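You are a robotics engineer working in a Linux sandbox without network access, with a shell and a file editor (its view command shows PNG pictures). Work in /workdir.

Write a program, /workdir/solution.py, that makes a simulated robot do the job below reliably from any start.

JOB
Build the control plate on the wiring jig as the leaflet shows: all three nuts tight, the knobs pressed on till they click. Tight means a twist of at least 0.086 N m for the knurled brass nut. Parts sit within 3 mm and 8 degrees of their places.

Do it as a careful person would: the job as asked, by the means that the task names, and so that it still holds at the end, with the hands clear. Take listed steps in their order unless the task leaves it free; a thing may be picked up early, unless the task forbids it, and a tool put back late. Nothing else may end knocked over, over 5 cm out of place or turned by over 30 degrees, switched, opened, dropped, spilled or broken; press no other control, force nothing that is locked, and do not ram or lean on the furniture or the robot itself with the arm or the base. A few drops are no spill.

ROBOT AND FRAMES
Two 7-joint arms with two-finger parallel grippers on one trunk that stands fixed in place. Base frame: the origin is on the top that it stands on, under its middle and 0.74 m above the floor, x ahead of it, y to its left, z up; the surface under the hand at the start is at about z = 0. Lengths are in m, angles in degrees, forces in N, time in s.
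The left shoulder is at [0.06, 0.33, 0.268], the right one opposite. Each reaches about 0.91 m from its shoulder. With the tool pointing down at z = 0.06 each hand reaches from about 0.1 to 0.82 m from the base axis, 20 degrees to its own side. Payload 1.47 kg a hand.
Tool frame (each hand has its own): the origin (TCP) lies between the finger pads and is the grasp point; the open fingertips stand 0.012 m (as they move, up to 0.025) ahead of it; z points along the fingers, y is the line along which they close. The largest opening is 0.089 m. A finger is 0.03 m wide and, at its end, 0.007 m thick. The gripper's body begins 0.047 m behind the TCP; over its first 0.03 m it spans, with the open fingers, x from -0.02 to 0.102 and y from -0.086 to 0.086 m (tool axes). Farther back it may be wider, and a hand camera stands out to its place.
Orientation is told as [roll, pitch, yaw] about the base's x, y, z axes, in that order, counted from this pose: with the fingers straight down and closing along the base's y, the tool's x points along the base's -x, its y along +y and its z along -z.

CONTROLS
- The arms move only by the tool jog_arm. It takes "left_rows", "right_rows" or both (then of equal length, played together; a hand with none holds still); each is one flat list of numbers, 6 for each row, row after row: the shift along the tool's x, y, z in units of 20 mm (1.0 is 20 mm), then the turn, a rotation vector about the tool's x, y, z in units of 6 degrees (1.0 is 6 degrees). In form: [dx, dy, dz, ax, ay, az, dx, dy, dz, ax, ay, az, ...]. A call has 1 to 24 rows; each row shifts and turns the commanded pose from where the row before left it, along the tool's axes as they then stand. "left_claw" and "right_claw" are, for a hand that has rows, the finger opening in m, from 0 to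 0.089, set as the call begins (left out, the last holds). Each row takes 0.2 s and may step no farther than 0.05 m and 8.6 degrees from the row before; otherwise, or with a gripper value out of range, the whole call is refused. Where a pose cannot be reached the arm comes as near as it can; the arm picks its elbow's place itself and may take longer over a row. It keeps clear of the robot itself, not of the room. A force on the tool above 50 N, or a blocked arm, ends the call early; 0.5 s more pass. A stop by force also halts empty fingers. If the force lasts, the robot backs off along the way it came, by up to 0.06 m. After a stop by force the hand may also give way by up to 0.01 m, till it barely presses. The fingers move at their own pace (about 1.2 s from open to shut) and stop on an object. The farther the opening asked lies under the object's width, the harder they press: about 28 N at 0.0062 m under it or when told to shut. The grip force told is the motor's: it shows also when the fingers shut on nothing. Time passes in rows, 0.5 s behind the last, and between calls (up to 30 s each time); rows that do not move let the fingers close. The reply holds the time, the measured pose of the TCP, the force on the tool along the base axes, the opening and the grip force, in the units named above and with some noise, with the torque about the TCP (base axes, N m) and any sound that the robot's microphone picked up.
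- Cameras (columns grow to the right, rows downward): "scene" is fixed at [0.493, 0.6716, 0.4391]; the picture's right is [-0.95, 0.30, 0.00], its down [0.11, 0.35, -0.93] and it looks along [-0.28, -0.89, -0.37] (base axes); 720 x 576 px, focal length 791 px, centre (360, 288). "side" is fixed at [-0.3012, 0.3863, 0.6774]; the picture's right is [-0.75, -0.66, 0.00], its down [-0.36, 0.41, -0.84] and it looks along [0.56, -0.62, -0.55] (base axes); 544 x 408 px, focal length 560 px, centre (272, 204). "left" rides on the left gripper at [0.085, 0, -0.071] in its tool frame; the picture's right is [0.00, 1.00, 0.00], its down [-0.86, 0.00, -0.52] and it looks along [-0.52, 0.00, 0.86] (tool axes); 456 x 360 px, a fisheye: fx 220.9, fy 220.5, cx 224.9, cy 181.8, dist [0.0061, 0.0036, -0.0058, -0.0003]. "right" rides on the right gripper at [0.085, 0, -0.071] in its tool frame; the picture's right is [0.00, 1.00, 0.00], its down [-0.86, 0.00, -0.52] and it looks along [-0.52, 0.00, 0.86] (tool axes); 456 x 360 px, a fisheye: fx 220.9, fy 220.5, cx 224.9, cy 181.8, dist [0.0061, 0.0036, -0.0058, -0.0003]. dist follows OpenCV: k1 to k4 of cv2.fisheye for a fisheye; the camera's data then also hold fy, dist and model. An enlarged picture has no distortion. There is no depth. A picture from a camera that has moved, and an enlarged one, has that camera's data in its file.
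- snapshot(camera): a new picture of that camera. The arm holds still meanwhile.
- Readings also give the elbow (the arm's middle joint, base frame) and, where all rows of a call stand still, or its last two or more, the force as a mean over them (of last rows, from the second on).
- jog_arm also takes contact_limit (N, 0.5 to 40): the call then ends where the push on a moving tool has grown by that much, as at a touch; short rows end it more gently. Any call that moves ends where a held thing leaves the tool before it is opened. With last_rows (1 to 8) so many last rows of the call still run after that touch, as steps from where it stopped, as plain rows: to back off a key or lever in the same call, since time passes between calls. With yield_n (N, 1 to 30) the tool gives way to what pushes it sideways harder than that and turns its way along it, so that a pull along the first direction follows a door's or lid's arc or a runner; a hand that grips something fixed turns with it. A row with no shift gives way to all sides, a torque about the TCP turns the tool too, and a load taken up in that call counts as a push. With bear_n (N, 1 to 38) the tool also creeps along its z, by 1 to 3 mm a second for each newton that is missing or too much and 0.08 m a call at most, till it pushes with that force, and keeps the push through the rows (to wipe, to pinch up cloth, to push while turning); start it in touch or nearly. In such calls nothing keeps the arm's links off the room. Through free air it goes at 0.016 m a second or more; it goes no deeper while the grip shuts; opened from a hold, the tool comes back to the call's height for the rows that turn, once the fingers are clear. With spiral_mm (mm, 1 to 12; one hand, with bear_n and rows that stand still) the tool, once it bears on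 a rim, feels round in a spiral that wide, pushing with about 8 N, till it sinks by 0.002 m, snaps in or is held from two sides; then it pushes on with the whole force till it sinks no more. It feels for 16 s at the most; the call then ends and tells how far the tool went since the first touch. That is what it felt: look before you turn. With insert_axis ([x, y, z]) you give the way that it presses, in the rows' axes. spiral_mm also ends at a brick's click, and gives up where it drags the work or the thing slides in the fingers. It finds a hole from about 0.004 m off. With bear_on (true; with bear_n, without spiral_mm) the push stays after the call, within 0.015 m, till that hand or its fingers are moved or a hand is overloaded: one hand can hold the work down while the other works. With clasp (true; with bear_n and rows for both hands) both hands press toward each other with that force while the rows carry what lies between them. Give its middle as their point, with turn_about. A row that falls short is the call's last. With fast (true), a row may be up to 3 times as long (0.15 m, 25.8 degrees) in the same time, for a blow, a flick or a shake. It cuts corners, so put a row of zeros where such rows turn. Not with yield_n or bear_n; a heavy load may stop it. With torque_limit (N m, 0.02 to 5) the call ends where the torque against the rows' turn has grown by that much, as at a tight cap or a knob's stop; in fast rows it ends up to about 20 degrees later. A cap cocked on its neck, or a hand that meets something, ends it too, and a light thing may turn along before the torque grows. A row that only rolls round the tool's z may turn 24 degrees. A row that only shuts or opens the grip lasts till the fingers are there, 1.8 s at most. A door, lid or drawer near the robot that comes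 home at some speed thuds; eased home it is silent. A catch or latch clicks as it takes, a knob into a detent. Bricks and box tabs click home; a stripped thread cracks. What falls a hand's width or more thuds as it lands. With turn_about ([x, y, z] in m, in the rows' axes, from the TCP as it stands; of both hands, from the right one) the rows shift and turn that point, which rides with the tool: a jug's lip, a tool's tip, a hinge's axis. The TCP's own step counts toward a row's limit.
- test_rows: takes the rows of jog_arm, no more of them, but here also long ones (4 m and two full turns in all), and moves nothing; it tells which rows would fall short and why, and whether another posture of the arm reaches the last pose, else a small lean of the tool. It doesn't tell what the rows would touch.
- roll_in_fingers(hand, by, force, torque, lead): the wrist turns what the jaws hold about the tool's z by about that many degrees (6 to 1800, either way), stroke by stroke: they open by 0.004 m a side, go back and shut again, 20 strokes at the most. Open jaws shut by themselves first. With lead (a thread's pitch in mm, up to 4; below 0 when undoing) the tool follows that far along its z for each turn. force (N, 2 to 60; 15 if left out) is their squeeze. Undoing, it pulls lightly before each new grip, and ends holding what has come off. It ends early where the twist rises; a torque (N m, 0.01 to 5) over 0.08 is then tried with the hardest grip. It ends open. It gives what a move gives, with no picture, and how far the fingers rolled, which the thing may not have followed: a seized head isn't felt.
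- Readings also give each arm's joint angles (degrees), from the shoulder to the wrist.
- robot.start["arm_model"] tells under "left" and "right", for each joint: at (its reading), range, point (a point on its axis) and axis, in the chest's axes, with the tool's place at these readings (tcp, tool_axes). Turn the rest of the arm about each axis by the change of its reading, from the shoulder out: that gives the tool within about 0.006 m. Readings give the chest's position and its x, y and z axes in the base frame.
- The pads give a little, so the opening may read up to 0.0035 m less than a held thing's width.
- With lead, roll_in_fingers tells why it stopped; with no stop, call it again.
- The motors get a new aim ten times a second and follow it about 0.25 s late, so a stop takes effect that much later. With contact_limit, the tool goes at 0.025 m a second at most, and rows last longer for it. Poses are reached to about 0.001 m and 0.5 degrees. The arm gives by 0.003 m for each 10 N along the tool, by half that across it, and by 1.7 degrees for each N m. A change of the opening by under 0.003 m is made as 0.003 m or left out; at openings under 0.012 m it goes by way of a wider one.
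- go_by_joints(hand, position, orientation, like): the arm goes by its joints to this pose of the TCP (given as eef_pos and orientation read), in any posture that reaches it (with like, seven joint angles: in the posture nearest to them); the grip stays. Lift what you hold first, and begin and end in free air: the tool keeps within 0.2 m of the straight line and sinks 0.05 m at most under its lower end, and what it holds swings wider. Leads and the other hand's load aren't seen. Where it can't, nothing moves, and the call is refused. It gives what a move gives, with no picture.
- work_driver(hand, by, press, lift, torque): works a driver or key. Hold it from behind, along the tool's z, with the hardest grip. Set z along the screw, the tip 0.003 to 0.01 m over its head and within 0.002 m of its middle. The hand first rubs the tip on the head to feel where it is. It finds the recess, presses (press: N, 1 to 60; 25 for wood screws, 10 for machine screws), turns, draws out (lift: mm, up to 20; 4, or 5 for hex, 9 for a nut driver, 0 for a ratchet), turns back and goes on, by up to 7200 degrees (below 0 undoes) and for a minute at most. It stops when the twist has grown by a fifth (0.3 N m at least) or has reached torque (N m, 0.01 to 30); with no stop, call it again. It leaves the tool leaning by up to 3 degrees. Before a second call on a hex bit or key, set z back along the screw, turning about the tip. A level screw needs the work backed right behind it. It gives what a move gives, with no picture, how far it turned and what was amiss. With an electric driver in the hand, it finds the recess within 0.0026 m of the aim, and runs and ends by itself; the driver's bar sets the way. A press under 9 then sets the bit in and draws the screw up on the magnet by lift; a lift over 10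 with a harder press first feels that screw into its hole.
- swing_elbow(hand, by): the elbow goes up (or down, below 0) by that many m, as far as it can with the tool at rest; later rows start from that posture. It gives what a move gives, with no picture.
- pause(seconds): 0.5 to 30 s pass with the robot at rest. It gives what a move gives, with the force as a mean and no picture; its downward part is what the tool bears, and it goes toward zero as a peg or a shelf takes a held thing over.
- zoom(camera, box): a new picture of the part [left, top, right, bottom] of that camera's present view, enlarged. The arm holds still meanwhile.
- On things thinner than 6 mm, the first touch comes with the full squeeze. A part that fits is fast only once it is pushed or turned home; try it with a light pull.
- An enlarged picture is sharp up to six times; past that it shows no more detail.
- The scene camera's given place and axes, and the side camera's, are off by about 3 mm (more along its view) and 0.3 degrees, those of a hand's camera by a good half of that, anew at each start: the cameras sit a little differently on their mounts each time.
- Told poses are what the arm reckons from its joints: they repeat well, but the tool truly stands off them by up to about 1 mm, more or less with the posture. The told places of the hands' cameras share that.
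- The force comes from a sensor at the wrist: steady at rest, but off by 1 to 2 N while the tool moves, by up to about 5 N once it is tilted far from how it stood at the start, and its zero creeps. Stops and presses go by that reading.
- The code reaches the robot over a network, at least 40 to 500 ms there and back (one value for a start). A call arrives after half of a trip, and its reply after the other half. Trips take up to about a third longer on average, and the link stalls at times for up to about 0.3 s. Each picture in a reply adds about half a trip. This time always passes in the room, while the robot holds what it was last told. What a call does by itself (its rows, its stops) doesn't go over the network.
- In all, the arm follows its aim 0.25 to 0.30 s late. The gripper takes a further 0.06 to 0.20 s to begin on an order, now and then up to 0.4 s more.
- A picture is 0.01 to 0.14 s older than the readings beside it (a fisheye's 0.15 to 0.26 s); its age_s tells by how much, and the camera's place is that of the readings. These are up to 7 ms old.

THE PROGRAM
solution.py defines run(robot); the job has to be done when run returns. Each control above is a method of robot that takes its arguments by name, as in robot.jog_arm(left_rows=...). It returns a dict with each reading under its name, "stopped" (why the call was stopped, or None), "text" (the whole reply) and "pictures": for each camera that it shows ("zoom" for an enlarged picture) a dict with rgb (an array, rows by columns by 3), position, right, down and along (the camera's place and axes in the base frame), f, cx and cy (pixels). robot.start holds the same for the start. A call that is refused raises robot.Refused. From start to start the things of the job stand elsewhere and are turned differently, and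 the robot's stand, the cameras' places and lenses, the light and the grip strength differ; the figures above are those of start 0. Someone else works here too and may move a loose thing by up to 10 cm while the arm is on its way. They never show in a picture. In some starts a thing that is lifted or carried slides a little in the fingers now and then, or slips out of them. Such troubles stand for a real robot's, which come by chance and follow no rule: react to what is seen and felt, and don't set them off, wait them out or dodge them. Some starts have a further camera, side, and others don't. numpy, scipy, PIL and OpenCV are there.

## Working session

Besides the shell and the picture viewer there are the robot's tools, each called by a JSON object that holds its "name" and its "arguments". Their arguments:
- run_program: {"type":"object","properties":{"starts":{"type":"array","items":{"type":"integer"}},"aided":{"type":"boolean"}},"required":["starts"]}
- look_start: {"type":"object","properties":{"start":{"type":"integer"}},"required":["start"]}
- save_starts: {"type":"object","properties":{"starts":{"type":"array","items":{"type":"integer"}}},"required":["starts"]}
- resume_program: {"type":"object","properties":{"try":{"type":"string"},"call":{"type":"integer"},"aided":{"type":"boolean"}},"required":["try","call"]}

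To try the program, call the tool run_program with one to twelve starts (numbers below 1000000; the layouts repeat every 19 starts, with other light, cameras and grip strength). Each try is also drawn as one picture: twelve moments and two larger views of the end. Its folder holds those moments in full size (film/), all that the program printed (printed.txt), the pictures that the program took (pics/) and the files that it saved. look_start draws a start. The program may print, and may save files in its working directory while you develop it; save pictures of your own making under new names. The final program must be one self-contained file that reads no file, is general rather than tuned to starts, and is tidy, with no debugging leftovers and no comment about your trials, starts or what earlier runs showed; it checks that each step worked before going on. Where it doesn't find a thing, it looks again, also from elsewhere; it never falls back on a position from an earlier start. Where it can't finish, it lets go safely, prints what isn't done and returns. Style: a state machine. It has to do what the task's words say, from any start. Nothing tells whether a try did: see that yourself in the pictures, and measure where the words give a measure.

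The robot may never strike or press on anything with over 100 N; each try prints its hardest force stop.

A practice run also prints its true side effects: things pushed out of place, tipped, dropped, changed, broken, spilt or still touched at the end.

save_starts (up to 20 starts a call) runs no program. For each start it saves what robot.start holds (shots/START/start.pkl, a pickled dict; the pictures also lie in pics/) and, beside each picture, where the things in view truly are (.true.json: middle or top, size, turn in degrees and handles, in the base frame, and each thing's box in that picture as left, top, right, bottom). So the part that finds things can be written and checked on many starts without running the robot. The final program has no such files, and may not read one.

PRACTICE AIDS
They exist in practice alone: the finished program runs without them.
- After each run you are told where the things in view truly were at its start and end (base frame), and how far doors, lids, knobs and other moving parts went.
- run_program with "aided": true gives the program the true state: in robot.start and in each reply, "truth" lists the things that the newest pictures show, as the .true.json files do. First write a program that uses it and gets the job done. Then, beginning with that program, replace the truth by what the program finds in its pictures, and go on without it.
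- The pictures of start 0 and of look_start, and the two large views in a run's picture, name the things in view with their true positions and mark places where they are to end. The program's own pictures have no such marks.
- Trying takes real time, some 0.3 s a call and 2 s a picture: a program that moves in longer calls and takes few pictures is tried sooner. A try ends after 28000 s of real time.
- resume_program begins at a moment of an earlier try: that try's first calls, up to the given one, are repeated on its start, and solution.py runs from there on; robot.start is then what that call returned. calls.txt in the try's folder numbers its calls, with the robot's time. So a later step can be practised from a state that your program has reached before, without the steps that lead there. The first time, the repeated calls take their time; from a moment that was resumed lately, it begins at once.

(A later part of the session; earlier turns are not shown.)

```bash
cd /workdir; cat src/25_shapes.py src/30_picture.py
```

```text
# ------------------------------------------------------------------ the parts' shapes

PITCH = 45.0                    # from pocket to pocket, and from hole to hole
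JIG_TOP, POCKET_FLOOR = 22.0, 13.0
POT_FACE, BUSHING_TOP, SHAFT_TOP = 13.7, 23.5, 33.5     # above the pot's bottom
PLATE_THICK, REST_TOP = 2.3, 14.1
NUT_HEIGHT, NUT_ON_PEG, BOARD_TOP = 6.0, 21.0, 14.0
KNOB_RADIUS, KNOB_HEIGHT = 9.35, 18.0


def ring(radius, z, centre=(0, 0), arc=(0, 360), count=32):
    """Points on a level circle, each with its tangent."""
    a = np.radians(arc[0] + (np.arange(count) + 0.5) * (arc[1] - arc[0]) / count)
    c, s = np.cos(a), np.sin(a)
    return np.c_[centre[0] + radius * c, centre[1] + radius * s, z + 0 * a, -s, c, 0 * a]


def line(a, b, count=8):
    a, b = np.array(a, float), np.array(b, float)
    along = (np.arange(count)[:, None] + 0.5) / count
    return np.c_[a + along * (b - a), np.tile((b - a) / np.linalg.norm(b - a), (count, 1))]


def enters_box(start, way, low, high):
    """Whether each ray passes through the box."""
    way = np.where(abs(way) < 1e-9, 1e-9, way)
    t0, t1 = (np.array(low) - start) / way, (np.array(high) - start) / way
    return np.maximum(np.minimum(t0, t1).max(1), 0) < np.maximum(t0, t1).min(1)


def enters_cylinder(start, way, radius, bottom, top):
    rise = np.where(abs(way[:, 2]) < 1e-9, 1e-9, way[:, 2])
    t0, t1 = (bottom - start[:, 2]) / rise, (top - start[:, 2]) / rise
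    first, last = np.maximum(np.minimum(t0, t1), 0), np.maximum(t0, t1)
    nearest = -(start[:, :2] * way[:, :2]).sum(1) / np.maximum((way[:, :2] ** 2).sum(1), 1e-9)
    closest = start[:, :2] + np.clip(nearest, first, last)[:, None] * way[:, :2]
    return (first < last) & (np.hypot(*closest.T) < radius)


def flanks(band, eye):
    """The two contour lines of a band (radius, z, radius, z) about the z axis, seen from the eye."""
    r0, z0, r1, z1 = band
    cosine = (r0 + (r1 - r0) / (z1 - z0) * (eye[2] - z0)) / max(np.hypot(*eye[:2]), 1e-6)
    if abs(cosine) > 0.9:
        return []
    count = int(np.ceil(np.hypot(r1 - r0, z1 - z0) / 1.4))
    ways = [level(bearing(eye) + side * np.degrees(np.arccos(cosine))) for side in (-1, 1)]
    return [line(at_height(r0 * way, z0), at_height(r1 * way, z1), count) for way in ways]


@dataclass
class Shape:
    """The edges of a part in its own axes, and the solids that it is made of."""
    edges: list = field(default_factory=list)
    bands: list = field(default_factory=list)           # round walls, seen by their contours
    cylinders: list = field(default_factory=list)       # radius, bottom, top, about the z axis
    boxes: list = field(default_factory=list)           # low corner, high corner

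    def outline(self, eye):
        """The edge points and tangents that are seen from the eye."""
        edges = np.concatenate(self.edges + [side for band in self.bands for side in flanks(band, eye)])
        seen = ~self.hides(edges[:, :3], eye)
        return edges[seen, :3], edges[seen, 3:]

    def distance(self, points):
        """How far each point is from the solids."""
        radius, z = np.hypot(points[..., 0], points[..., 1]), points[..., 2]
        gaps = [np.hypot(np.maximum(radius - r, 0), np.maximum(np.maximum(bottom - z, z - top), 0))
                for r, bottom, top in self.cylinders]
        gaps += [np.linalg.norm(points - np.clip(points, low, high), axis=-1) for low, high in self.boxes]
        return np.min(gaps, axis=0)

    def hides(self, points, eye, skin=0.15):
        hidden = np.zeros(len(points), bool)
        for radius, bottom, top in self.cylinders:
            hidden |= enters_cylinder(points, eye - points, radius - skin, bottom + skin, top - skin)
        for low, high in self.boxes:
            hidden |= enters_box(points, eye - points, np.add(low, skin), np.subtract(high, skin))
        return hidden


def jig_shape():
    """The origin lies on the top, in the middle pocket; the slots point along x."""
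    edges = []
    for y in (-PITCH, 0, PITCH):
        edges += [ring(12.6, -0.7, (0, y), (47, 313), 24), line([24.9, y - 7.6, -0.7], [24.9, y + 7.6, -0.7], 5)]
        edges += [line([10.5, y + side, -0.7], [24, y + side, -0.7], 4) for side in (-8.65, 8.65)]
    for side in (-1, 1):
        edges += [line([38 * side, -92, 0], [38 * side, 92, 0], 24),
                  line([-32, 99.5 * side, 0], [32, 99.5 * side, 0], 10)]
        edges += [ring(3.6, 0.3, (26 * side, y), count=10) for y in (-88, 88)]
    return Shape(edges, boxes=[([-38, -99.5, -JIG_TOP], [38, 99.5, -0.7])])


def pot_shape(lugs=True):
    """The origin lies in the middle of the bottom; the lugs point along x."""
    edges = [ring(12.0, 0.2), ring(12.2, 10.0), ring(12.2, 11.5), ring(11.2, POT_FACE),
             ring(4.5, POT_FACE, count=12), ring(4.5, BUSHING_TOP, count=12), ring(2.3, SHAFT_TOP, count=10)]
    cylinders = [(12.0, 0, 10), (12.2, 10, 11.5), (11.2, 11.5, POT_FACE),
                 (4.5, POT_FACE, BUSHING_TOP), (3.0, BUSHING_TOP, SHAFT_TOP - 0.6)]
    bands = [(12.0, 1, 12.0, 9), (4.5, 14.7, 4.5, 22.5), (3.0, 24.5, 3.0, 32)]
    if not lugs:
        return Shape(edges, bands, cylinders)
    edges += [line([10.5, y, 11.5], [16.5, y, 11.5], 5) for y in (-8, 8)] + [line([16.5, -8, 11.5], [16.5, 8, 11.5])]
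    for y in (-6, 0, 6):
        edges.append(line([22, y - 1.75, 5.3], [22, y + 1.75, 5.3], 3))
        edges += [line([17, y + side, 5.3], [22, y + side, 5.3], 3) for side in (-1.75, 1.75)]
    return Shape(edges, bands, cylinders, [([0, -8, 10], [16.5, 8, 11.5]), ([14, -7.7, 4.8], [22, 7.7, 5.3])])


def plate_shape():
    """The origin lies under the middle hole; the plate's length runs along y."""
    z = PLATE_THICK
    edges = [ring(5.0, z, (0, y), count=16) for y in (-PITCH, 0, PITCH)]
    for side in (-1, 1):
        edges += [ring(1.9, z, (0, 74 * side), count=6), ring(17, z, (0, 66 * side), (90 - 90 * side, 90 + 90 * side), 14),
                  line([17 * side, -66, z], [17 * side, 66, z], 30)]
    return Shape(edges, boxes=[([-17, -70, 0], [17, 70, z]), ([-11, -79, 0], [11, 79, z])])


JIG, POT, POT_BODY, PLATE = jig_shape(), pot_shape(), pot_shape(lugs=False), plate_shape()
NUT = Shape([ring(7.9, NUT_HEIGHT), ring(4.77, NUT_HEIGHT, count=24), ring(8.0, 0)], cylinders=[(7.9, 0, NUT_HEIGHT)])
KNOB = Shape([ring(KNOB_RADIUS, 0), ring(3.3, 0, count=24), ring(8.4, 15.8)],
             [(KNOB_RADIUS, 0.5, KNOB_RADIUS, 11), (KNOB_RADIUS, 11, 8.5, 15.6), (8.0, 16.0, 4.5, 17.5), (4.5, 17.5, 0.5, 18)],
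             [(KNOB_RADIUS, 0, 11), (8.4, 11, 15.8), (4.5, 15.8, 17.4)])
STEM = Shape([ring(4.5, BUSHING_TOP, count=16), ring(2.3, SHAFT_TOP, count=12), ring(5.0, 16.2, count=16)],
             [(4.5, 17, 4.5, 22.5), (3.0, 24.5, 3.0, 32)], [(4.5, 16.2, BUSHING_TOP), (3.0, BUSHING_TOP, SHAFT_TOP - 0.6)])
STEM_WITH_NUT = Shape([ring(7.9, 22.6), ring(4.77, 22.6), ring(2.3, SHAFT_TOP, count=12)],
                      [(3.0, 24.5, 3.0, 32)], [(7.9, 16.6, 22.6), (3.0, BUSHING_TOP, SHAFT_TOP - 0.6)])
PEG = Shape(cylinders=[(4.5, 0, 26)])
REST = Shape(boxes=[([-28, y - 7, -REST_TOP], [28, y + 7, 0]) for y in (-55, 55)] + [([-6, -55, -REST_TOP], [6, 55, 0])])


@dataclass
class Body:
    """A shape at a place."""
    shape: Shape
    p: np.ndarray
    R: np.ndarray = field(default_factory=lambda: np.eye(3))

    @property
    def yaw(self):
        return bearing(self.R[:, 0])

    @property
    def lean(self):
        return float(np.degrees(np.arccos(np.clip(self.R[2, 2], -1, 1))))

    def point(self, own):
        return self.p + np.asarray(own, float) @ self.R.T

    def own(self, point):
        return (np.asarray(point, float) - self.p) @ self.R

    def distance(self, points):
        return self.shape.distance(self.own(points))


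# ------------------------------------------------------------------ pictures

def direction_maps(slope_a, slope_b, slack):
    """For each of eight directions, how clear an edge across it lies within some pixels of each pixel."""
    across = [np.linalg.norm(slope_a * np.float32(np.cos(a)) + slope_b * np.float32(np.sin(a)), axis=2)
              for a in np.arange(8) * np.pi / 8]
    disc = cv2.getStructuringElement(cv2.MORPH_ELLIPSE, (2 * int(slack / 2) + 1,) * 2)
    maps = [np.clip((across[k] - across[k - 4] - 0.008) / 0.05, 0, 1) for k in range(8)]
    return np.array([cv2.GaussianBlur(cv2.dilate(one, disc), (0, 0), max(slack / 2, 0.6)) for one in maps])


def direction_of(normals):
    return np.round(np.arctan2(normals[:, 1], normals[:, 0]) * 8 / np.pi).astype(int) % 8


class Picture:
    """A pinhole picture from a hand's camera, and the fitting of shapes to its edges."""

    def __init__(self, shot, arm):
        self.rgb, self.arm, self.opening = shot["rgb"], arm, arm.opening
        self.f, self.centre = shot["f"], np.array([shot["cx"], shot["cy"]]) - 0.5
        self.told_eye = 1000 * np.array(shot["position"])
        self.told_axes = np.array([shot["right"], shot["down"], shot["along"]])
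        self.tool_axes = self.told_axes.T @ CAMERA_AXES
        self.tcp = self.told_eye - self.tool_axes @ CAMERA_PLACE
        self.size = np.array(self.rgb.shape[1::-1])
        logs = np.log(cv2.GaussianBlur(self.rgb.astype(np.float32), (0, 0), 1.0) + 25)
        self.slopes = cv2.Sobel(logs, -1, 1, 0) / 8, cv2.Sobel(logs, -1, 0, 1) / 8

    @property
    def eye(self):
        return self.told_eye + self.arm.mount[:3] @ self.told_axes

    @property
    def axes(self):
        return swivel(self.arm.mount[3:]) @ self.told_axes

    def project(self, points):
        q = (points - self.eye) @ self.axes.T
        return self.centre + self.f * q[..., :2] / np.maximum(q[..., 2:], 1.0)

    def pixels_per_mm(self, point):
        return self.f / float((point - self.eye) @ self.axes[2])

    def along_ray(self, point, z):
        """The point at height z that looks to be where this one is."""
        return self.eye + (point - self.eye) * (z - self.eye[2]) / (point[2] - self.eye[2])

    def shows(self, points):
        """Whether the points lie in the picture and are not behind the fingers."""
        pixels = self.project(points)
        shown = ((pixels > 3) & (pixels < self.size - 4)).all(1)
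        start, eye = (points - self.tcp) @ self.tool_axes, (self.eye - self.tcp) @ self.tool_axes
        inner, tip = self.opening / 2 - 0.3, tip_ahead(self.opening) + 0.7
        for side in (-1, 1):
            for thick, end in ((9.5, tip), (14, tip - 20), (36, tip - 42)):
                y = sorted([side * inner, side * (inner + thick)])
                shown &= ~enters_box(start, eye - start, [-16, y[0], -60], [16, y[1], end])
        return shown

    def outline(self, body, others=()):
        """The body's visible edge points, their pixels and the edges' normals in the picture."""
        points, tangents = body.shape.outline(body.own(self.eye))
        points, tangents = body.point(points), tangents @ body.R.T
        seen = self.shows(points)
        for other in others:
            seen &= ~other.shape.hides(other.own(points), other.own(self.eye), skin=-0.5)
        points, pixels = points[seen], self.project(points[seen])
        along = self.project(points + 0.1 * tangents[seen]) - pixels
        along /= np.maximum(np.linalg.norm(along, axis=1, keepdims=True), 1e-9)
        return points, pixels, along[:, ::-1] * [-1, 1]

    def sample(self, image, pixels, mode=cv2.INTER_LINEAR):
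        return cv2.remap(image, np.ascontiguousarray(pixels, np.float32), None, mode)

    def edges_near(self, pixels, normals, reach):
        """For each pixel, the offset of the likeliest edge along its normal, and its clearness."""
        steps = np.arange(-reach - 0.5, reach + 0.6, 0.5)
        track = pixels[:, None] + steps[None, :, None] * normals[:, None]
        across = sum(self.sample(self.slopes[k], track, cv2.INTER_CUBIC) * normals[:, k, None, None] for k in (0, 1))
        across = np.linalg.norm(across, axis=2)
        before, here, after = across[:, :-2], across[:, 1:-1], across[:, 2:]
        peaks = np.where((here >= before) & (here >= after), here, 0)
        best = np.argmax(np.sqrt(peaks) * np.exp(-0.7 * (steps[1:-1] / reach) ** 2), axis=1)
        at = np.arange(len(best)), best
        nudge = 0.25 * (after[at] - before[at]) / np.maximum(2 * here[at] - before[at] - after[at], 1e-6)
        return steps[1:-1][best] + np.clip(nudge, -0.25, 0.25), np.clip((peaks[at] - 0.015) / 0.035, 0, 1)

    def support(self, body, others=()):
        """The share of the body's visible outline that lies on edges of the picture."""
        points, pixels, normals = self.outline(body, others)
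        if len(points) < 12:
            return 0.0
        slack = max(1.0, 0.3 * self.pixels_per_mm(body.p))
        offsets, clearness = self.edges_near(pixels, normals, 2 * slack)
        return float(np.mean(clearness * np.exp(-0.5 * (offsets / slack) ** 2)))

    def search(self, bodies, radius, step=1.0, others=()):
        """The best of these bodies, each tried at level shifts up to the radius, and its score."""
        grid = np.arange(-int(radius / step), int(radius / step) + 1) * step
        shifts = np.array([[x, y, 0] for x in grid for y in grid if np.hypot(x, y) <= radius])
        maps = direction_maps(*self.slopes, step * self.pixels_per_mm(bodies[0].p))
        best, best_score = bodies[0], 0.0
        for body in bodies:
            points, _, normals = self.outline(body, others)
            if len(points) < 12:
                continue
            pixels = np.clip(np.round(self.project(points + shifts[:, None])), 0, self.size - 1).astype(int)
            scores = maps[direction_of(normals), pixels[..., 1], pixels[..., 0]].mean(1)
            if scores.max() > best_score:
                best, best_score = replace(body, p=body.p + shifts[scores.argmax()]), float(scores.max())
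        return best, best_score


def fit(pictures, body, doubt, reach=1.5, others=(), mount_doubt=np.zeros(6), axes=np.eye(3)):
    """Draws a body onto the pictures' edges.

    doubt says how far it may be off: three shifts (mm) and three turns (degrees) along the
    given axes.  With mount_doubt, the camera's mount is corrected as well.
    """
    arm = pictures[0].arm
    scale = np.r_[doubt[:3], np.radians(doubt[3:]), mount_doubt[:3], np.radians(mount_doubt[3:])]
    gone = np.zeros(12)
    for window in np.geomspace(reach, 0.3, 9):
        normal_matrix, pull = np.eye(12), -gone
        for picture in pictures:
            points, pixels, normals = picture.outline(body, others)
            if not len(points):
                continue
            span = max(1.5, window * picture.pixels_per_mm(body.p))
            offsets, clearness = picture.edges_near(pixels, normals, span)
            q = (points - picture.eye) @ picture.axes.T
            by_q = picture.f / q[:, 2:] * np.c_[normals, -(normals * q[:, :2]).sum(1) / q[:, 2]]
            by_point = by_q @ picture.axes
            J = np.c_[by_point @ axes, np.cross(points - body.p, by_point) @ axes, -by_q, np.cross(q, by_q)] * scale
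            weight = clearness / (1 + (offsets / (0.35 * span)) ** 2) / 2.0 ** 2
            normal_matrix = normal_matrix + J.T @ (J * weight[:, None])
            pull = pull + J.T @ (weight * offsets)
        change = np.linalg.solve(normal_matrix, pull)
        gone += change
        change *= scale
        body = replace(body, p=body.p + axes @ change[:3], R=swivel(axes @ change[3:6]) @ body.R)
        arm.mount = arm.mount + change[6:]
    return body
```

```bash
cd /workdir; cat src/40_survey.py src/50_bench.py src/60_plan.py
```

```text
# ------------------------------------------------------------------ the survey of the table

MAP_ORIGIN, MAP_SIZE = np.array([-60.0, -540.0]), (680, 900)       # maps have a pixel per mm, rows along x
UNSEEN = (-2.0, 0.0, 0.0)       # the tint of places that no picture shows
TILE = 125.0                    # half the side of the patch of table that one survey picture is for


def map_point(row, column, z):
    return at_height(MAP_ORIGIN + [row, column], z)


class Survey:
    """Pictures of the whole table from above, and what they show."""

    def __init__(self, tiles):
        self.tiles = tiles          # pairs of a patch's middle and its picture

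    def patches(self, z):
        """Each picture redrawn from straight above for things at this height, with its window in the map."""
        for middle, picture in self.tiles:
            low = np.maximum(np.round(middle[:2] - TILE - MAP_ORIGIN), 0).astype(int)
            high = np.minimum(low + 2 * int(TILE), MAP_SIZE)
            x, y = np.meshgrid(*[np.arange(low[k], high[k]) + MAP_ORIGIN[k] for k in (0, 1)], indexing="ij")
            pixels = picture.project(np.stack([x, y, np.full_like(x, z)], -1))
            shown = ((pixels > 2) & (pixels < picture.size - 3)).all(-1)
            smooth = cv2.GaussianBlur(picture.rgb.astype(np.float32), (0, 0), 0.5 * picture.pixels_per_mm(middle))
            logs = np.log(picture.sample(smooth, np.clip(pixels, 0, picture.size - 1)) + 10)
            yield picture, np.s_[low[0]:high[0], low[1]:high[1]], logs, shown

    def tints(self, z):
        """Like patches, but giving how much brighter, redder and yellower than the table each place is."""
        patches = [(picture, window, logs @ np.float32([[1, 1, 0], [0, -1, 1], [0, 0, -1]]), shown)
                   for picture, window, logs, shown in self.patches(z)]
        table = np.median(np.concatenate([tint[shown][::20] for _, _, tint, shown in patches]), axis=0)
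        for picture, window, tint, shown in patches:
            wood = shown & (abs(tint - table)[..., 1:] < 0.07).all(-1)
            yield picture, window, tint - (np.median(tint[wood], axis=0) if wood.mean() > 0.1 else table), shown

    def tint_map(self, z):
        whole = np.full(MAP_SIZE + (3,), UNSEEN, np.float32)
        for _, window, tint, shown in self.tints(z):
            whole[window][shown] = tint[shown]
        return cv2.blur(whole, (3, 3))

    def flat_shape(self, shape, z, yaws):
        """The place where a level shape, with its origin at this height, fits best, and its score."""
        points, tangents = shape.outline(1e4 * UP)
        maps = np.zeros((8,) + MAP_SIZE, np.float32)
        for _, window, logs, shown in self.patches(z + points[:, 2].mean()):
            found = direction_maps(cv2.Sobel(logs, -1, 0, 1) / 8, cv2.Sobel(logs, -1, 1, 0) / 8, 3) * shown
            maps[(slice(None),) + window] = np.maximum(maps[(slice(None),) + window], found)
        maps = np.pad(maps[:, ::2, ::2], ((0, 0), (60, 60), (60, 60)))
        rows, columns = MAP_SIZE[0] // 2, MAP_SIZE[1] // 2
        best, best_score = None, -1.0
        for yaw in yaws:
            R = turn("z", yaw)
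            normals = np.cross(tangents @ R.T, UP)
            scores = np.zeros((rows, columns), np.float32)
            for (i, j, _), k in zip(np.round(points @ R.T / 2).astype(int) + 60, direction_of(normals)):
                scores += maps[k, i:i + rows, j:j + columns]
            if scores.max() / len(points) > best_score:
                row, column = np.unravel_index(scores.argmax(), scores.shape)
                best, best_score = Body(shape, map_point(2 * row, 2 * column, z), R), scores.max() / len(points)
        return fit([picture for _, picture in self.tiles], best, [2, 2, 0, 0, 0, 2], reach=2.5), float(best_score)

    def spots(self, kind):
        """Places whose colour stands out as this kind's does: strength, the point, and the picture."""
        weights, inner, outer, least, z = SPOT_LOOKS[kind]
        spots = []
        for picture, window, tint, shown in self.tints(z):
            look = np.pad(tint @ np.float32(weights), outer, mode="edge")
            rings = []
            for radius in (inner, outer):
                offsets = np.round(ring(radius, 0, count=16)[:, :2]).astype(int) + outer
                rings.append(np.sort([look[i:i + shown.shape[0], j:j + shown.shape[1]] for i, j in offsets], axis=0))
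            strength = cv2.GaussianBlur(rings[0][3:10].mean(0) - rings[1][7:13].mean(0), (0, 0), 1.5) * shown
            peaks = (strength > least) & (strength == cv2.dilate(strength, np.ones((15, 15), np.uint8)))
            for row, column in np.argwhere(peaks):
                if 8 < min(row, column, shown.shape[0] - row, shown.shape[1] - column):
                    point = map_point(row + window[0].start, column + window[1].start, z)
                    spots.append((float(strength[row, column]), point, picture))
        kept = []
        for spot in sorted(spots, key=lambda spot: -spot[0]):
            if all(apart(spot[1], other[1]) > 14 for other in kept):
                kept.append(spot)
        return kept

    @staticmethod
    def outlines(mask, least_area):
        """The convex outlines, in mm, of the mask's large patches."""
        mask = cv2.morphologyEx(mask.astype(np.uint8), cv2.MORPH_OPEN, np.ones((5, 5), np.uint8))
        contours, _ = cv2.findContours(mask, cv2.RETR_EXTERNAL, cv2.CHAIN_APPROX_SIMPLE)
        return [np.float32(cv2.convexHull(contour)[:, 0, ::-1] + MAP_ORIGIN)
                for contour in contours if cv2.contourArea(contour) > least_area]

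    def boards(self):
        """The brown boards that lie on the table."""
        boards, tint = [], self.tint_map(BOARD_TOP - 3)
        for hull in self.outlines((tint[..., 1] > 0.05) & (tint[..., 1] + tint[..., 2] > 0.17), 4000):
            middle, size, angle = cv2.minAreaRect(hull)
            half = np.array(size) / 2 - 1
            boards.append(Body(Shape(boxes=[(np.r_[-half, 0], np.r_[half, BOARD_TOP])]),
                               at_height(middle, 0), turn("z", angle)))
        return boards

    def leaflets(self, plate):
        """The leaflets that stand at the far side, each as a slab that leans back from its foot."""
        grey = self.tint_map(0) @ np.float32([0, -1, -1]) > 0.12
        x, y = np.meshgrid(*[np.arange(MAP_SIZE[k]) + MAP_ORIGIN[k] for k in (0, 1)], indexing="ij")
        grey &= (x > 340) & (y > -470)
        if plate is not None:
            grey &= plate.distance(np.stack([x, y, 0 * x + plate.p[2]], -1)) > 14
        leaflets = []
        for hull in self.outlines(grey, 1500):
            corners = cv2.approxPolyDP(hull, 3, True)[:, 0].astype(float)
            sides = [(a, b) if a[1] < b[1] else (b, a) for a, b in zip(corners, np.roll(corners, 1, 0))]
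            sides = [(a, b) for a, b in sides if b[1] - a[1] > abs(b[0] - a[0]) and a[0] + b[0] < 2 * corners[:, 0].mean()]
            if sides:
                a, b = max(sides, key=lambda side: apart(*side))
                half = apart(a, b) / 2 + 10
                leaflets.append(Body(Shape(boxes=[([0, -half, -200], [150, half, 305])]), at_height((a + b) / 2, 0),
                                     turn("z", bearing(b - a) - 90) @ turn("y", 25)))
        return leaflets

    def room(self):
        """A map of how far each place is from anything that is not bare table."""
        tint = self.tint_map(0)
        bare = (tint[..., 0] > -0.6) & (abs(tint[..., 1]) < 0.09) & (abs(tint[..., 2]) < 0.12)
        bare = cv2.morphologyEx(bare.astype(np.uint8), cv2.MORPH_CLOSE, np.ones((3, 3), np.uint8))
        return cv2.distanceTransform(np.pad(bare, 1), cv2.DIST_L2, 5)[1:-1, 1:-1]


# For each kind: the blend of tints that marks it, a radius on it and one around it, the least
# contrast between the two, and the height at which it is looked for.
SPOT_LOOKS = {"pot": ([0, -0.5, -1], 7, 20, 0.12, 12.0),
              "nut": ([0, -1, 1], 6, 12, 0.15, 24.0),
              "knob": ([-1, 0, 0], 5, 17, 0.5, 12.0)}


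# ------------------------------------------------------------------ what lies on the table

@dataclass(frozen=True)
class Kind:
    shape: Shape
    grip_z: float               # the height on its axis at which it is held
    width: float                # between the jaws
    radius: float               # takes in the whole part
    count: int


KINDS = {"pot": Kind(POT, 18.6, 9.0, 24.0, 3), "plate": Kind(PLATE, PLATE_THICK / 2, 34.0, 88.0, 1),
         "nut": Kind(NUT, NUT_HEIGHT / 2, 16.4, 10.0, 3), "knob": Kind(KNOB, KNOB_HEIGHT / 2, 18.7, 14.0, 3)}
WALL = Body(Shape(boxes=[([-900, -900, -900], [2000, -545, 2000])]), np.zeros(3))


@dataclass(eq=False)
class Thing:
    """A loose part."""
    kind: str
    body: Body
    floor: float                # the height of what it stands on
    score: float = 1.0          # how well its outline fitted the picture
    spoilt: list = field(default_factory=list)      # grasps that ran into something

    @property
    def middle(self):
        return self.body.point([0, 0, KINDS[self.kind].grip_z])

    @property
    def posture(self):
        return "upright" if self.body.lean < 45 else "lying" if self.body.lean < 135 else "inverted"


def resting_poses(kind):
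    """The ways a part can rest, in groups of one height: shape, height of its middle, rotations."""
    lying = [turn("z", yaw) @ turn("y", 90) for yaw in range(0, 360, 15)]
    if kind == "knob":
        return [(KNOB, 9.0, [np.eye(3)]), (KNOB, 9.0, [turn("x", 180)]), (KNOB, KNOB_RADIUS, lying)]
    if kind == "pot":
        return [(POT_BODY, 18.6, [np.eye(3)]), (POT_BODY, 12.1, lying)]
    return [(NUT, 3.0, [np.eye(3)])]


class Bench:
    """What is known of the table and of the work on the jig."""

    def __init__(self):
        self.jig = self.rest = self.room = None
        self.boards, self.leaflets, self.pegs, self.loose = [], [], [], []
        self.fitted = {kind: {} for kind in KINDS}      # for each kind, the bodies by pocket

    def pocket(self, slot, z):
        return at_height(self.jig.point([0, PITCH * slot, 0]), z + self.jig.p[2] - JIG_TOP)

    def built(self):
        return [body for bodies in self.fitted.values() for body in bodies.values()]

    def obstacles(self, but=None):
        fixed = [self.jig, WALL] + [self.rest] * (self.rest is not None) + self.boards + self.leaflets + self.pegs
        return fixed + self.built() + [thing.body for thing in self.loose if thing is not but]

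    def floors(self, kind, picture, point, middle):
        """The heights on which a part, whose middle is this high and is seen at this point, may stand."""
        plates = [thing.body for thing in self.loose if thing.kind == "plate"] + list(self.fitted["plate"].values())
        tops = [(BOARD_TOP, board) for board in self.boards] + [(JIG_TOP, self.jig)]
        tops += [(plate.p[2] + PLATE_THICK, plate) for plate in plates]
        floors, buried = [], False
        for top, support in tops:
            if support.distance(at_height(picture.along_ray(point, top + middle), top - 1)) < 2:
                floors.append(top)
            buried |= support.distance(at_height(picture.along_ray(point, middle), top - 1)) == 0
        if kind == "nut" and BOARD_TOP in floors:
            floors.append(NUT_ON_PEG)
        if kind == "pot" and JIG_TOP in floors:
            floors += [POCKET_FLOOR, 17.5]
        return floors + [0.0] * (not buried or not floors)

    def recognise(self, kind, picture, point, radius):
        """The part of this kind that fits the picture best near this point, in any resting pose."""
        best, others = None, [self.jig] + self.boards
        step = max(0.6, 1.6 / picture.pixels_per_mm(point))
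        for shape, middle, rotations in resting_poses(kind):
            for floor in self.floors(kind, picture, point, middle):
                centre = picture.along_ray(point, floor + middle)
                bodies = [Body(shape, centre - KINDS[kind].grip_z * R[:, 2], R) for R in rotations]
                body, _ = picture.search(bodies, radius, step, others)
                upright_pot = kind == "pot" and len(rotations) == 1
                if upright_pot:
                    bodies = [Body(POT, body.p, turn("z", yaw)) for yaw in range(0, 360, 8)]
                    body, _ = picture.search(bodies, step, step, others)
                body = fit([picture], body, [2, 2, 0, 0, 0, 8 * (upright_pot or len(rotations) > 1)], others=others)
                score = picture.support(body, others)
                if best is None or score > best.score:
                    best = Thing(kind, body, floor, score)
        return best

    def take_in(self, survey):
        """Replaces what was known of the loose things by what the survey shows."""
        self.loose, self.boards, self.room = [], survey.boards(), survey.room()
        plate = None if self.fitted["plate"] else self.find_plate(survey)
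        if plate is not None:
            self.loose.append(plate)
            if abs(plate.floor - REST_TOP) < 1:
                self.rest = replace(plate.body, shape=REST)
        self.leaflets = survey.leaflets(plate and plate.body)
        for kind in ("knob", "pot", "nut"):
            for _, point, picture in survey.spots(kind)[:10]:
                if not self.explains(picture, point):
                    thing = self.recognise(kind, picture, point, 7)
                    if thing.score > 0.3:
                        self.loose.append(thing)
        self.pegs = [peg for peg in self.pegs if any(board.distance(peg.p) == 0 for board in self.boards)]
        self.pegs += [Body(PEG, at_height(thing.body.p, 1)) for thing in self.loose
                      if thing.kind == "nut" and thing.floor > 10 and self.jig.distance(at_height(thing.body.p, 5)) > 0]

    def find_plate(self, survey):
        body, score = survey.flat_shape(PLATE, REST_TOP, range(-90, 90, 3))
        return Thing("plate", body, REST_TOP, score) if score > 0.5 else None

    def explains(self, picture, point):
        """Whether something known already lies where the picture shows this point."""
        ray = np.array([picture.along_ray(point, z) for z in range(2, 58, 4)])
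        small = [thing.body for thing in self.loose if thing.kind != "plate"]
        small += [body for body in self.built() if body.shape is not PLATE]
        return (any(body.distance(ray).min() < 1 for body in small)
                or any(leaflet.distance(ray[0]) == 0 for leaflet in self.leaflets)
                or any(apart(point, shoulder) < 75 for shoulder in SHOULDER.values()) or point[1] < -520)

    def free_spots(self, but, radius):
        """Places on the bare table with this much room around them, the handiest first."""
        spots = np.array([[x, y, 3.0] for x in range(160, 480, 20) for y in range(-320, 260, 20)])
        rows, columns = np.round(spots[:, :2] - MAP_ORIGIN).astype(int).T
        room = np.min([self.room[rows, columns]] + [body.distance(spots) for body in self.obstacles(but)], axis=0)
        reach = np.hypot(*(spots - SHOULDER["left"])[:, :2].T)
        cost = abs(reach - 430) / 8 - np.minimum(room, radius + 45)
        chosen = []
        for k in np.argsort(cost):
            if room[k] > radius and 260 < reach[k] < 640 and all(apart(spots[k], other) > 55 for other in chosen):
                chosen.append(at_height(spots[k], 0))
        return chosen


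# ------------------------------------------------------------------ planning grasps and ways

TRAVEL_HEIGHT = 108.0           # of the TCP: what it carries then clears the finished plate
HOVER = 42.0                    # how far above a grasp the hand takes its last look
FLIP_FROM, FLIP_TO = 60.0, -20.0        # tilts that tip a held part over; it settles the rest by itself


def hand_points(opening):
    """Points on the outside of the fingers, the gripper, its camera and the wrist, in tool axes."""
    tip, points = tip_ahead(opening), []
    for side, up in product((-1, 1), (0, 5, 10, 16, 23, 32, 42)):
        inner, link = opening / 2, np.interp(up, [0, 25, 45], [7, 13, 20])
        points += [[x, side * (inner + y), tip - up] for x in (-15, -10, -5, 0, 5, 10, 15) for y in (0, 7)]
        points += [[x, side * (inner + link), tip - up] for x in (-8, 0, 8)]
    points += product((-27, 0, 27), (-68, -34, 0, 34, 68), (-42,))
    points += product((-38, 0, 38), (-52, 0, 52), (-100, -150))
    points += product((-60,), (-20, 20), (-82, -128))
    points += product((66, 104), (-18, 18), (-56, -94))
    rings = [ring(radius, z, count=20)[:, :3] for radius, z in ((60, -170), (110, -200), (126, -247), (110, -295))]
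    return np.concatenate([np.array(points, float)] + rings)


def clearance(poses, opening, obstacles):
    """For each pose, how far the hand stays from the obstacles."""
    own = hand_points(opening)
    points = np.array([pose.p + own @ pose.R.T for pose in poses])
    return np.min([body.distance(points).min(1) for body in obstacles], axis=0)


def lowest_corner(pose):
    return pose.p[2] + TIP * pose.R[2, 2] - 15 * abs(pose.R[2, 0])


@dataclass
class Grasp:
    pose: Pose
    opening: float
    cost: float
    then_tilt: float            # the tilt at which the part is put down again, if it must be


def holds_for(thing):
    """The ways to hold a part: yaw, tilt, shift along the pads, the tilt to put it down with, and a cost."""
    around, slants = range(0, 360, 15), (12, -12, 22, -22, 34, 45)
    if thing.kind == "plate":
        return [(thing.body.yaw + side, 0, shift, 0, abs(shift) / 25) for side in (90, 270) for shift in range(-32, 33, 4)]
    if thing.posture == "upright":
        shifts = (0,) if thing.kind == "pot" else (0, 4, -4, 8, -8, 10, -10)
        lugs = {yaw: abs(wrap(yaw - thing.body.yaw - 180)) / 120 * (thing.kind == "pot") for yaw in around}
        return ([(yaw, 0, shift, 0, lugs[yaw] + abs(shift) / 4) for yaw in around for shift in shifts]
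                + [(yaw, tilt, 0, tilt, 10 + abs(tilt) / 10) for yaw in around for tilt in slants])
    if thing.posture == "inverted":
        flips, sides = around, around
    else:
        top = bearing(thing.body.R[:, 2])
        flips, sides = [top], [top + quarter for quarter in (0, 90, 180, 270)]
    holds = [(yaw, tilt, 0, tilt + FLIP_TO - FLIP_FROM, (FLIP_FROM - tilt) / 4) for yaw in flips for tilt in (FLIP_FROM, 50)]
    if thing.kind == "pot":
        return holds + [(flips[0], tilt, 0, tilt, 10) for tilt in (40, 25)]
    holds += [(yaw, 0, shift, 0, 10 + abs(shift) / 4) for yaw in sides for shift in (0, 4, -4, 8, -8, 10, -10)]
    return holds + [(yaw, tilt, 0, tilt, 12 + abs(tilt) / 10) for yaw in sides for tilt in slants]


def grasp_pose(thing, yaw, tilt, shift):
    """Level pads overlap the part's middle; tilted ones hold it near their lower corner."""
    overlap = {"pot": 18.6 - POT_FACE, "plate": 2.6, "nut": 1.8, "knob": 4.5}[thing.kind]
    if tilt:
        shift, overlap = (-8, 3.5) if thing.kind == "knob" else (-10, 1.2)
        shift *= np.sign(tilt)
    pose = Pose.placing([shift, 0, TIP - overlap], thing.middle, yaw, tilt)
    ground = BOARD_TOP if thing.floor == NUT_ON_PEG else 0 if thing.floor == REST_TOP else thing.floor
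    return pose.shifted(max(0, ground + 1.2 - lowest_corner(pose)) * UP)


def grasps_for(thing, arm, bench):
    """The grasps that keep the hand clear of other things, the best first."""
    holds = [(grasp_pose(thing, *hold[:3]), *hold[3:]) for hold in holds_for(thing)]
    holds = [hold for hold in holds if arm.may_reach(hold[0]) and not any(
        abs(wrap(hold[0].yaw - bad.yaw, 180)) < 25 and apart(hold[0].p, bad.p) < 6 for bad in thing.spoilt)]
    if thing.kind == "pot":
        holds = [hold for hold in holds if hold[0].tilt or 25 < winding_at_jig(bench, hold[0].yaw - thing.body.yaw) < 335]
    if not holds:
        return []
    grasps, here = [], arm.pose
    for play, penalty in ((10, 0), (5.5, 2)):
        opening = KINDS[thing.kind].width + play
        gaps = clearance([hold[0] for hold in holds], opening, bench.obstacles(thing))
        for (pose, then_tilt, cost), gap in zip(holds, gaps):
            winding = arm.winding(pose)
            awkward = max(0, abs(winding - 180) - 110) / 40 + abs(winding - arm.winding(here)) / 400
            if gap > 1:
                grasps.append(Grasp(pose, opening, cost + penalty + awkward + 1.5 * max(0, 5 - gap), then_tilt))
    return sorted(grasps, key=lambda grasp: grasp.cost)


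def winding_at_jig(bench, yaw_on_pot):
    """The left wrist's winding when a pot, held at this yaw from its lugs, is over the jig."""
    return (bench.jig.yaw + yaw_on_pot - bearing(bench.jig.p - SHOULDER["left"])) % 360


def find_way(arm, bench, goal, *then):
    """Poses that lead over everything to the goal, from where the arm can go on as given; or None."""
    here, obstacles = arm.pose, bench.obstacles() if bench.jig else [WALL]
    hub = at_height(arm.shoulder + 430 * level(-55 if arm.name == "left" else 40), 0)
    for height, by_hub in ((TRAVEL_HEIGHT, False), (TRAVEL_HEIGHT + 70, True)):
        up, over = (pose.at_height(max(pose.p[2], height)) for pose in (here, goal))
        way = [up, over]
        if by_hub:
            heading = bearing(hub - arm.shoulder)
            way[1:1] = [Pose(at_height(hub, pose.p[2]), heading + np.clip(arm.winding(pose), 20, 340)) for pose in way]
        steps = [step for step in arm.path(way, 40, 20) if step.p[2] >= height]
        margin = min(10.0, 0.9 * clearance([up, over], 30, obstacles).min())
        if clearance(steps, 30, obstacles).min() > margin and arm.reaches(*way, goal, *then):
            return way + [goal]
    return None
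```

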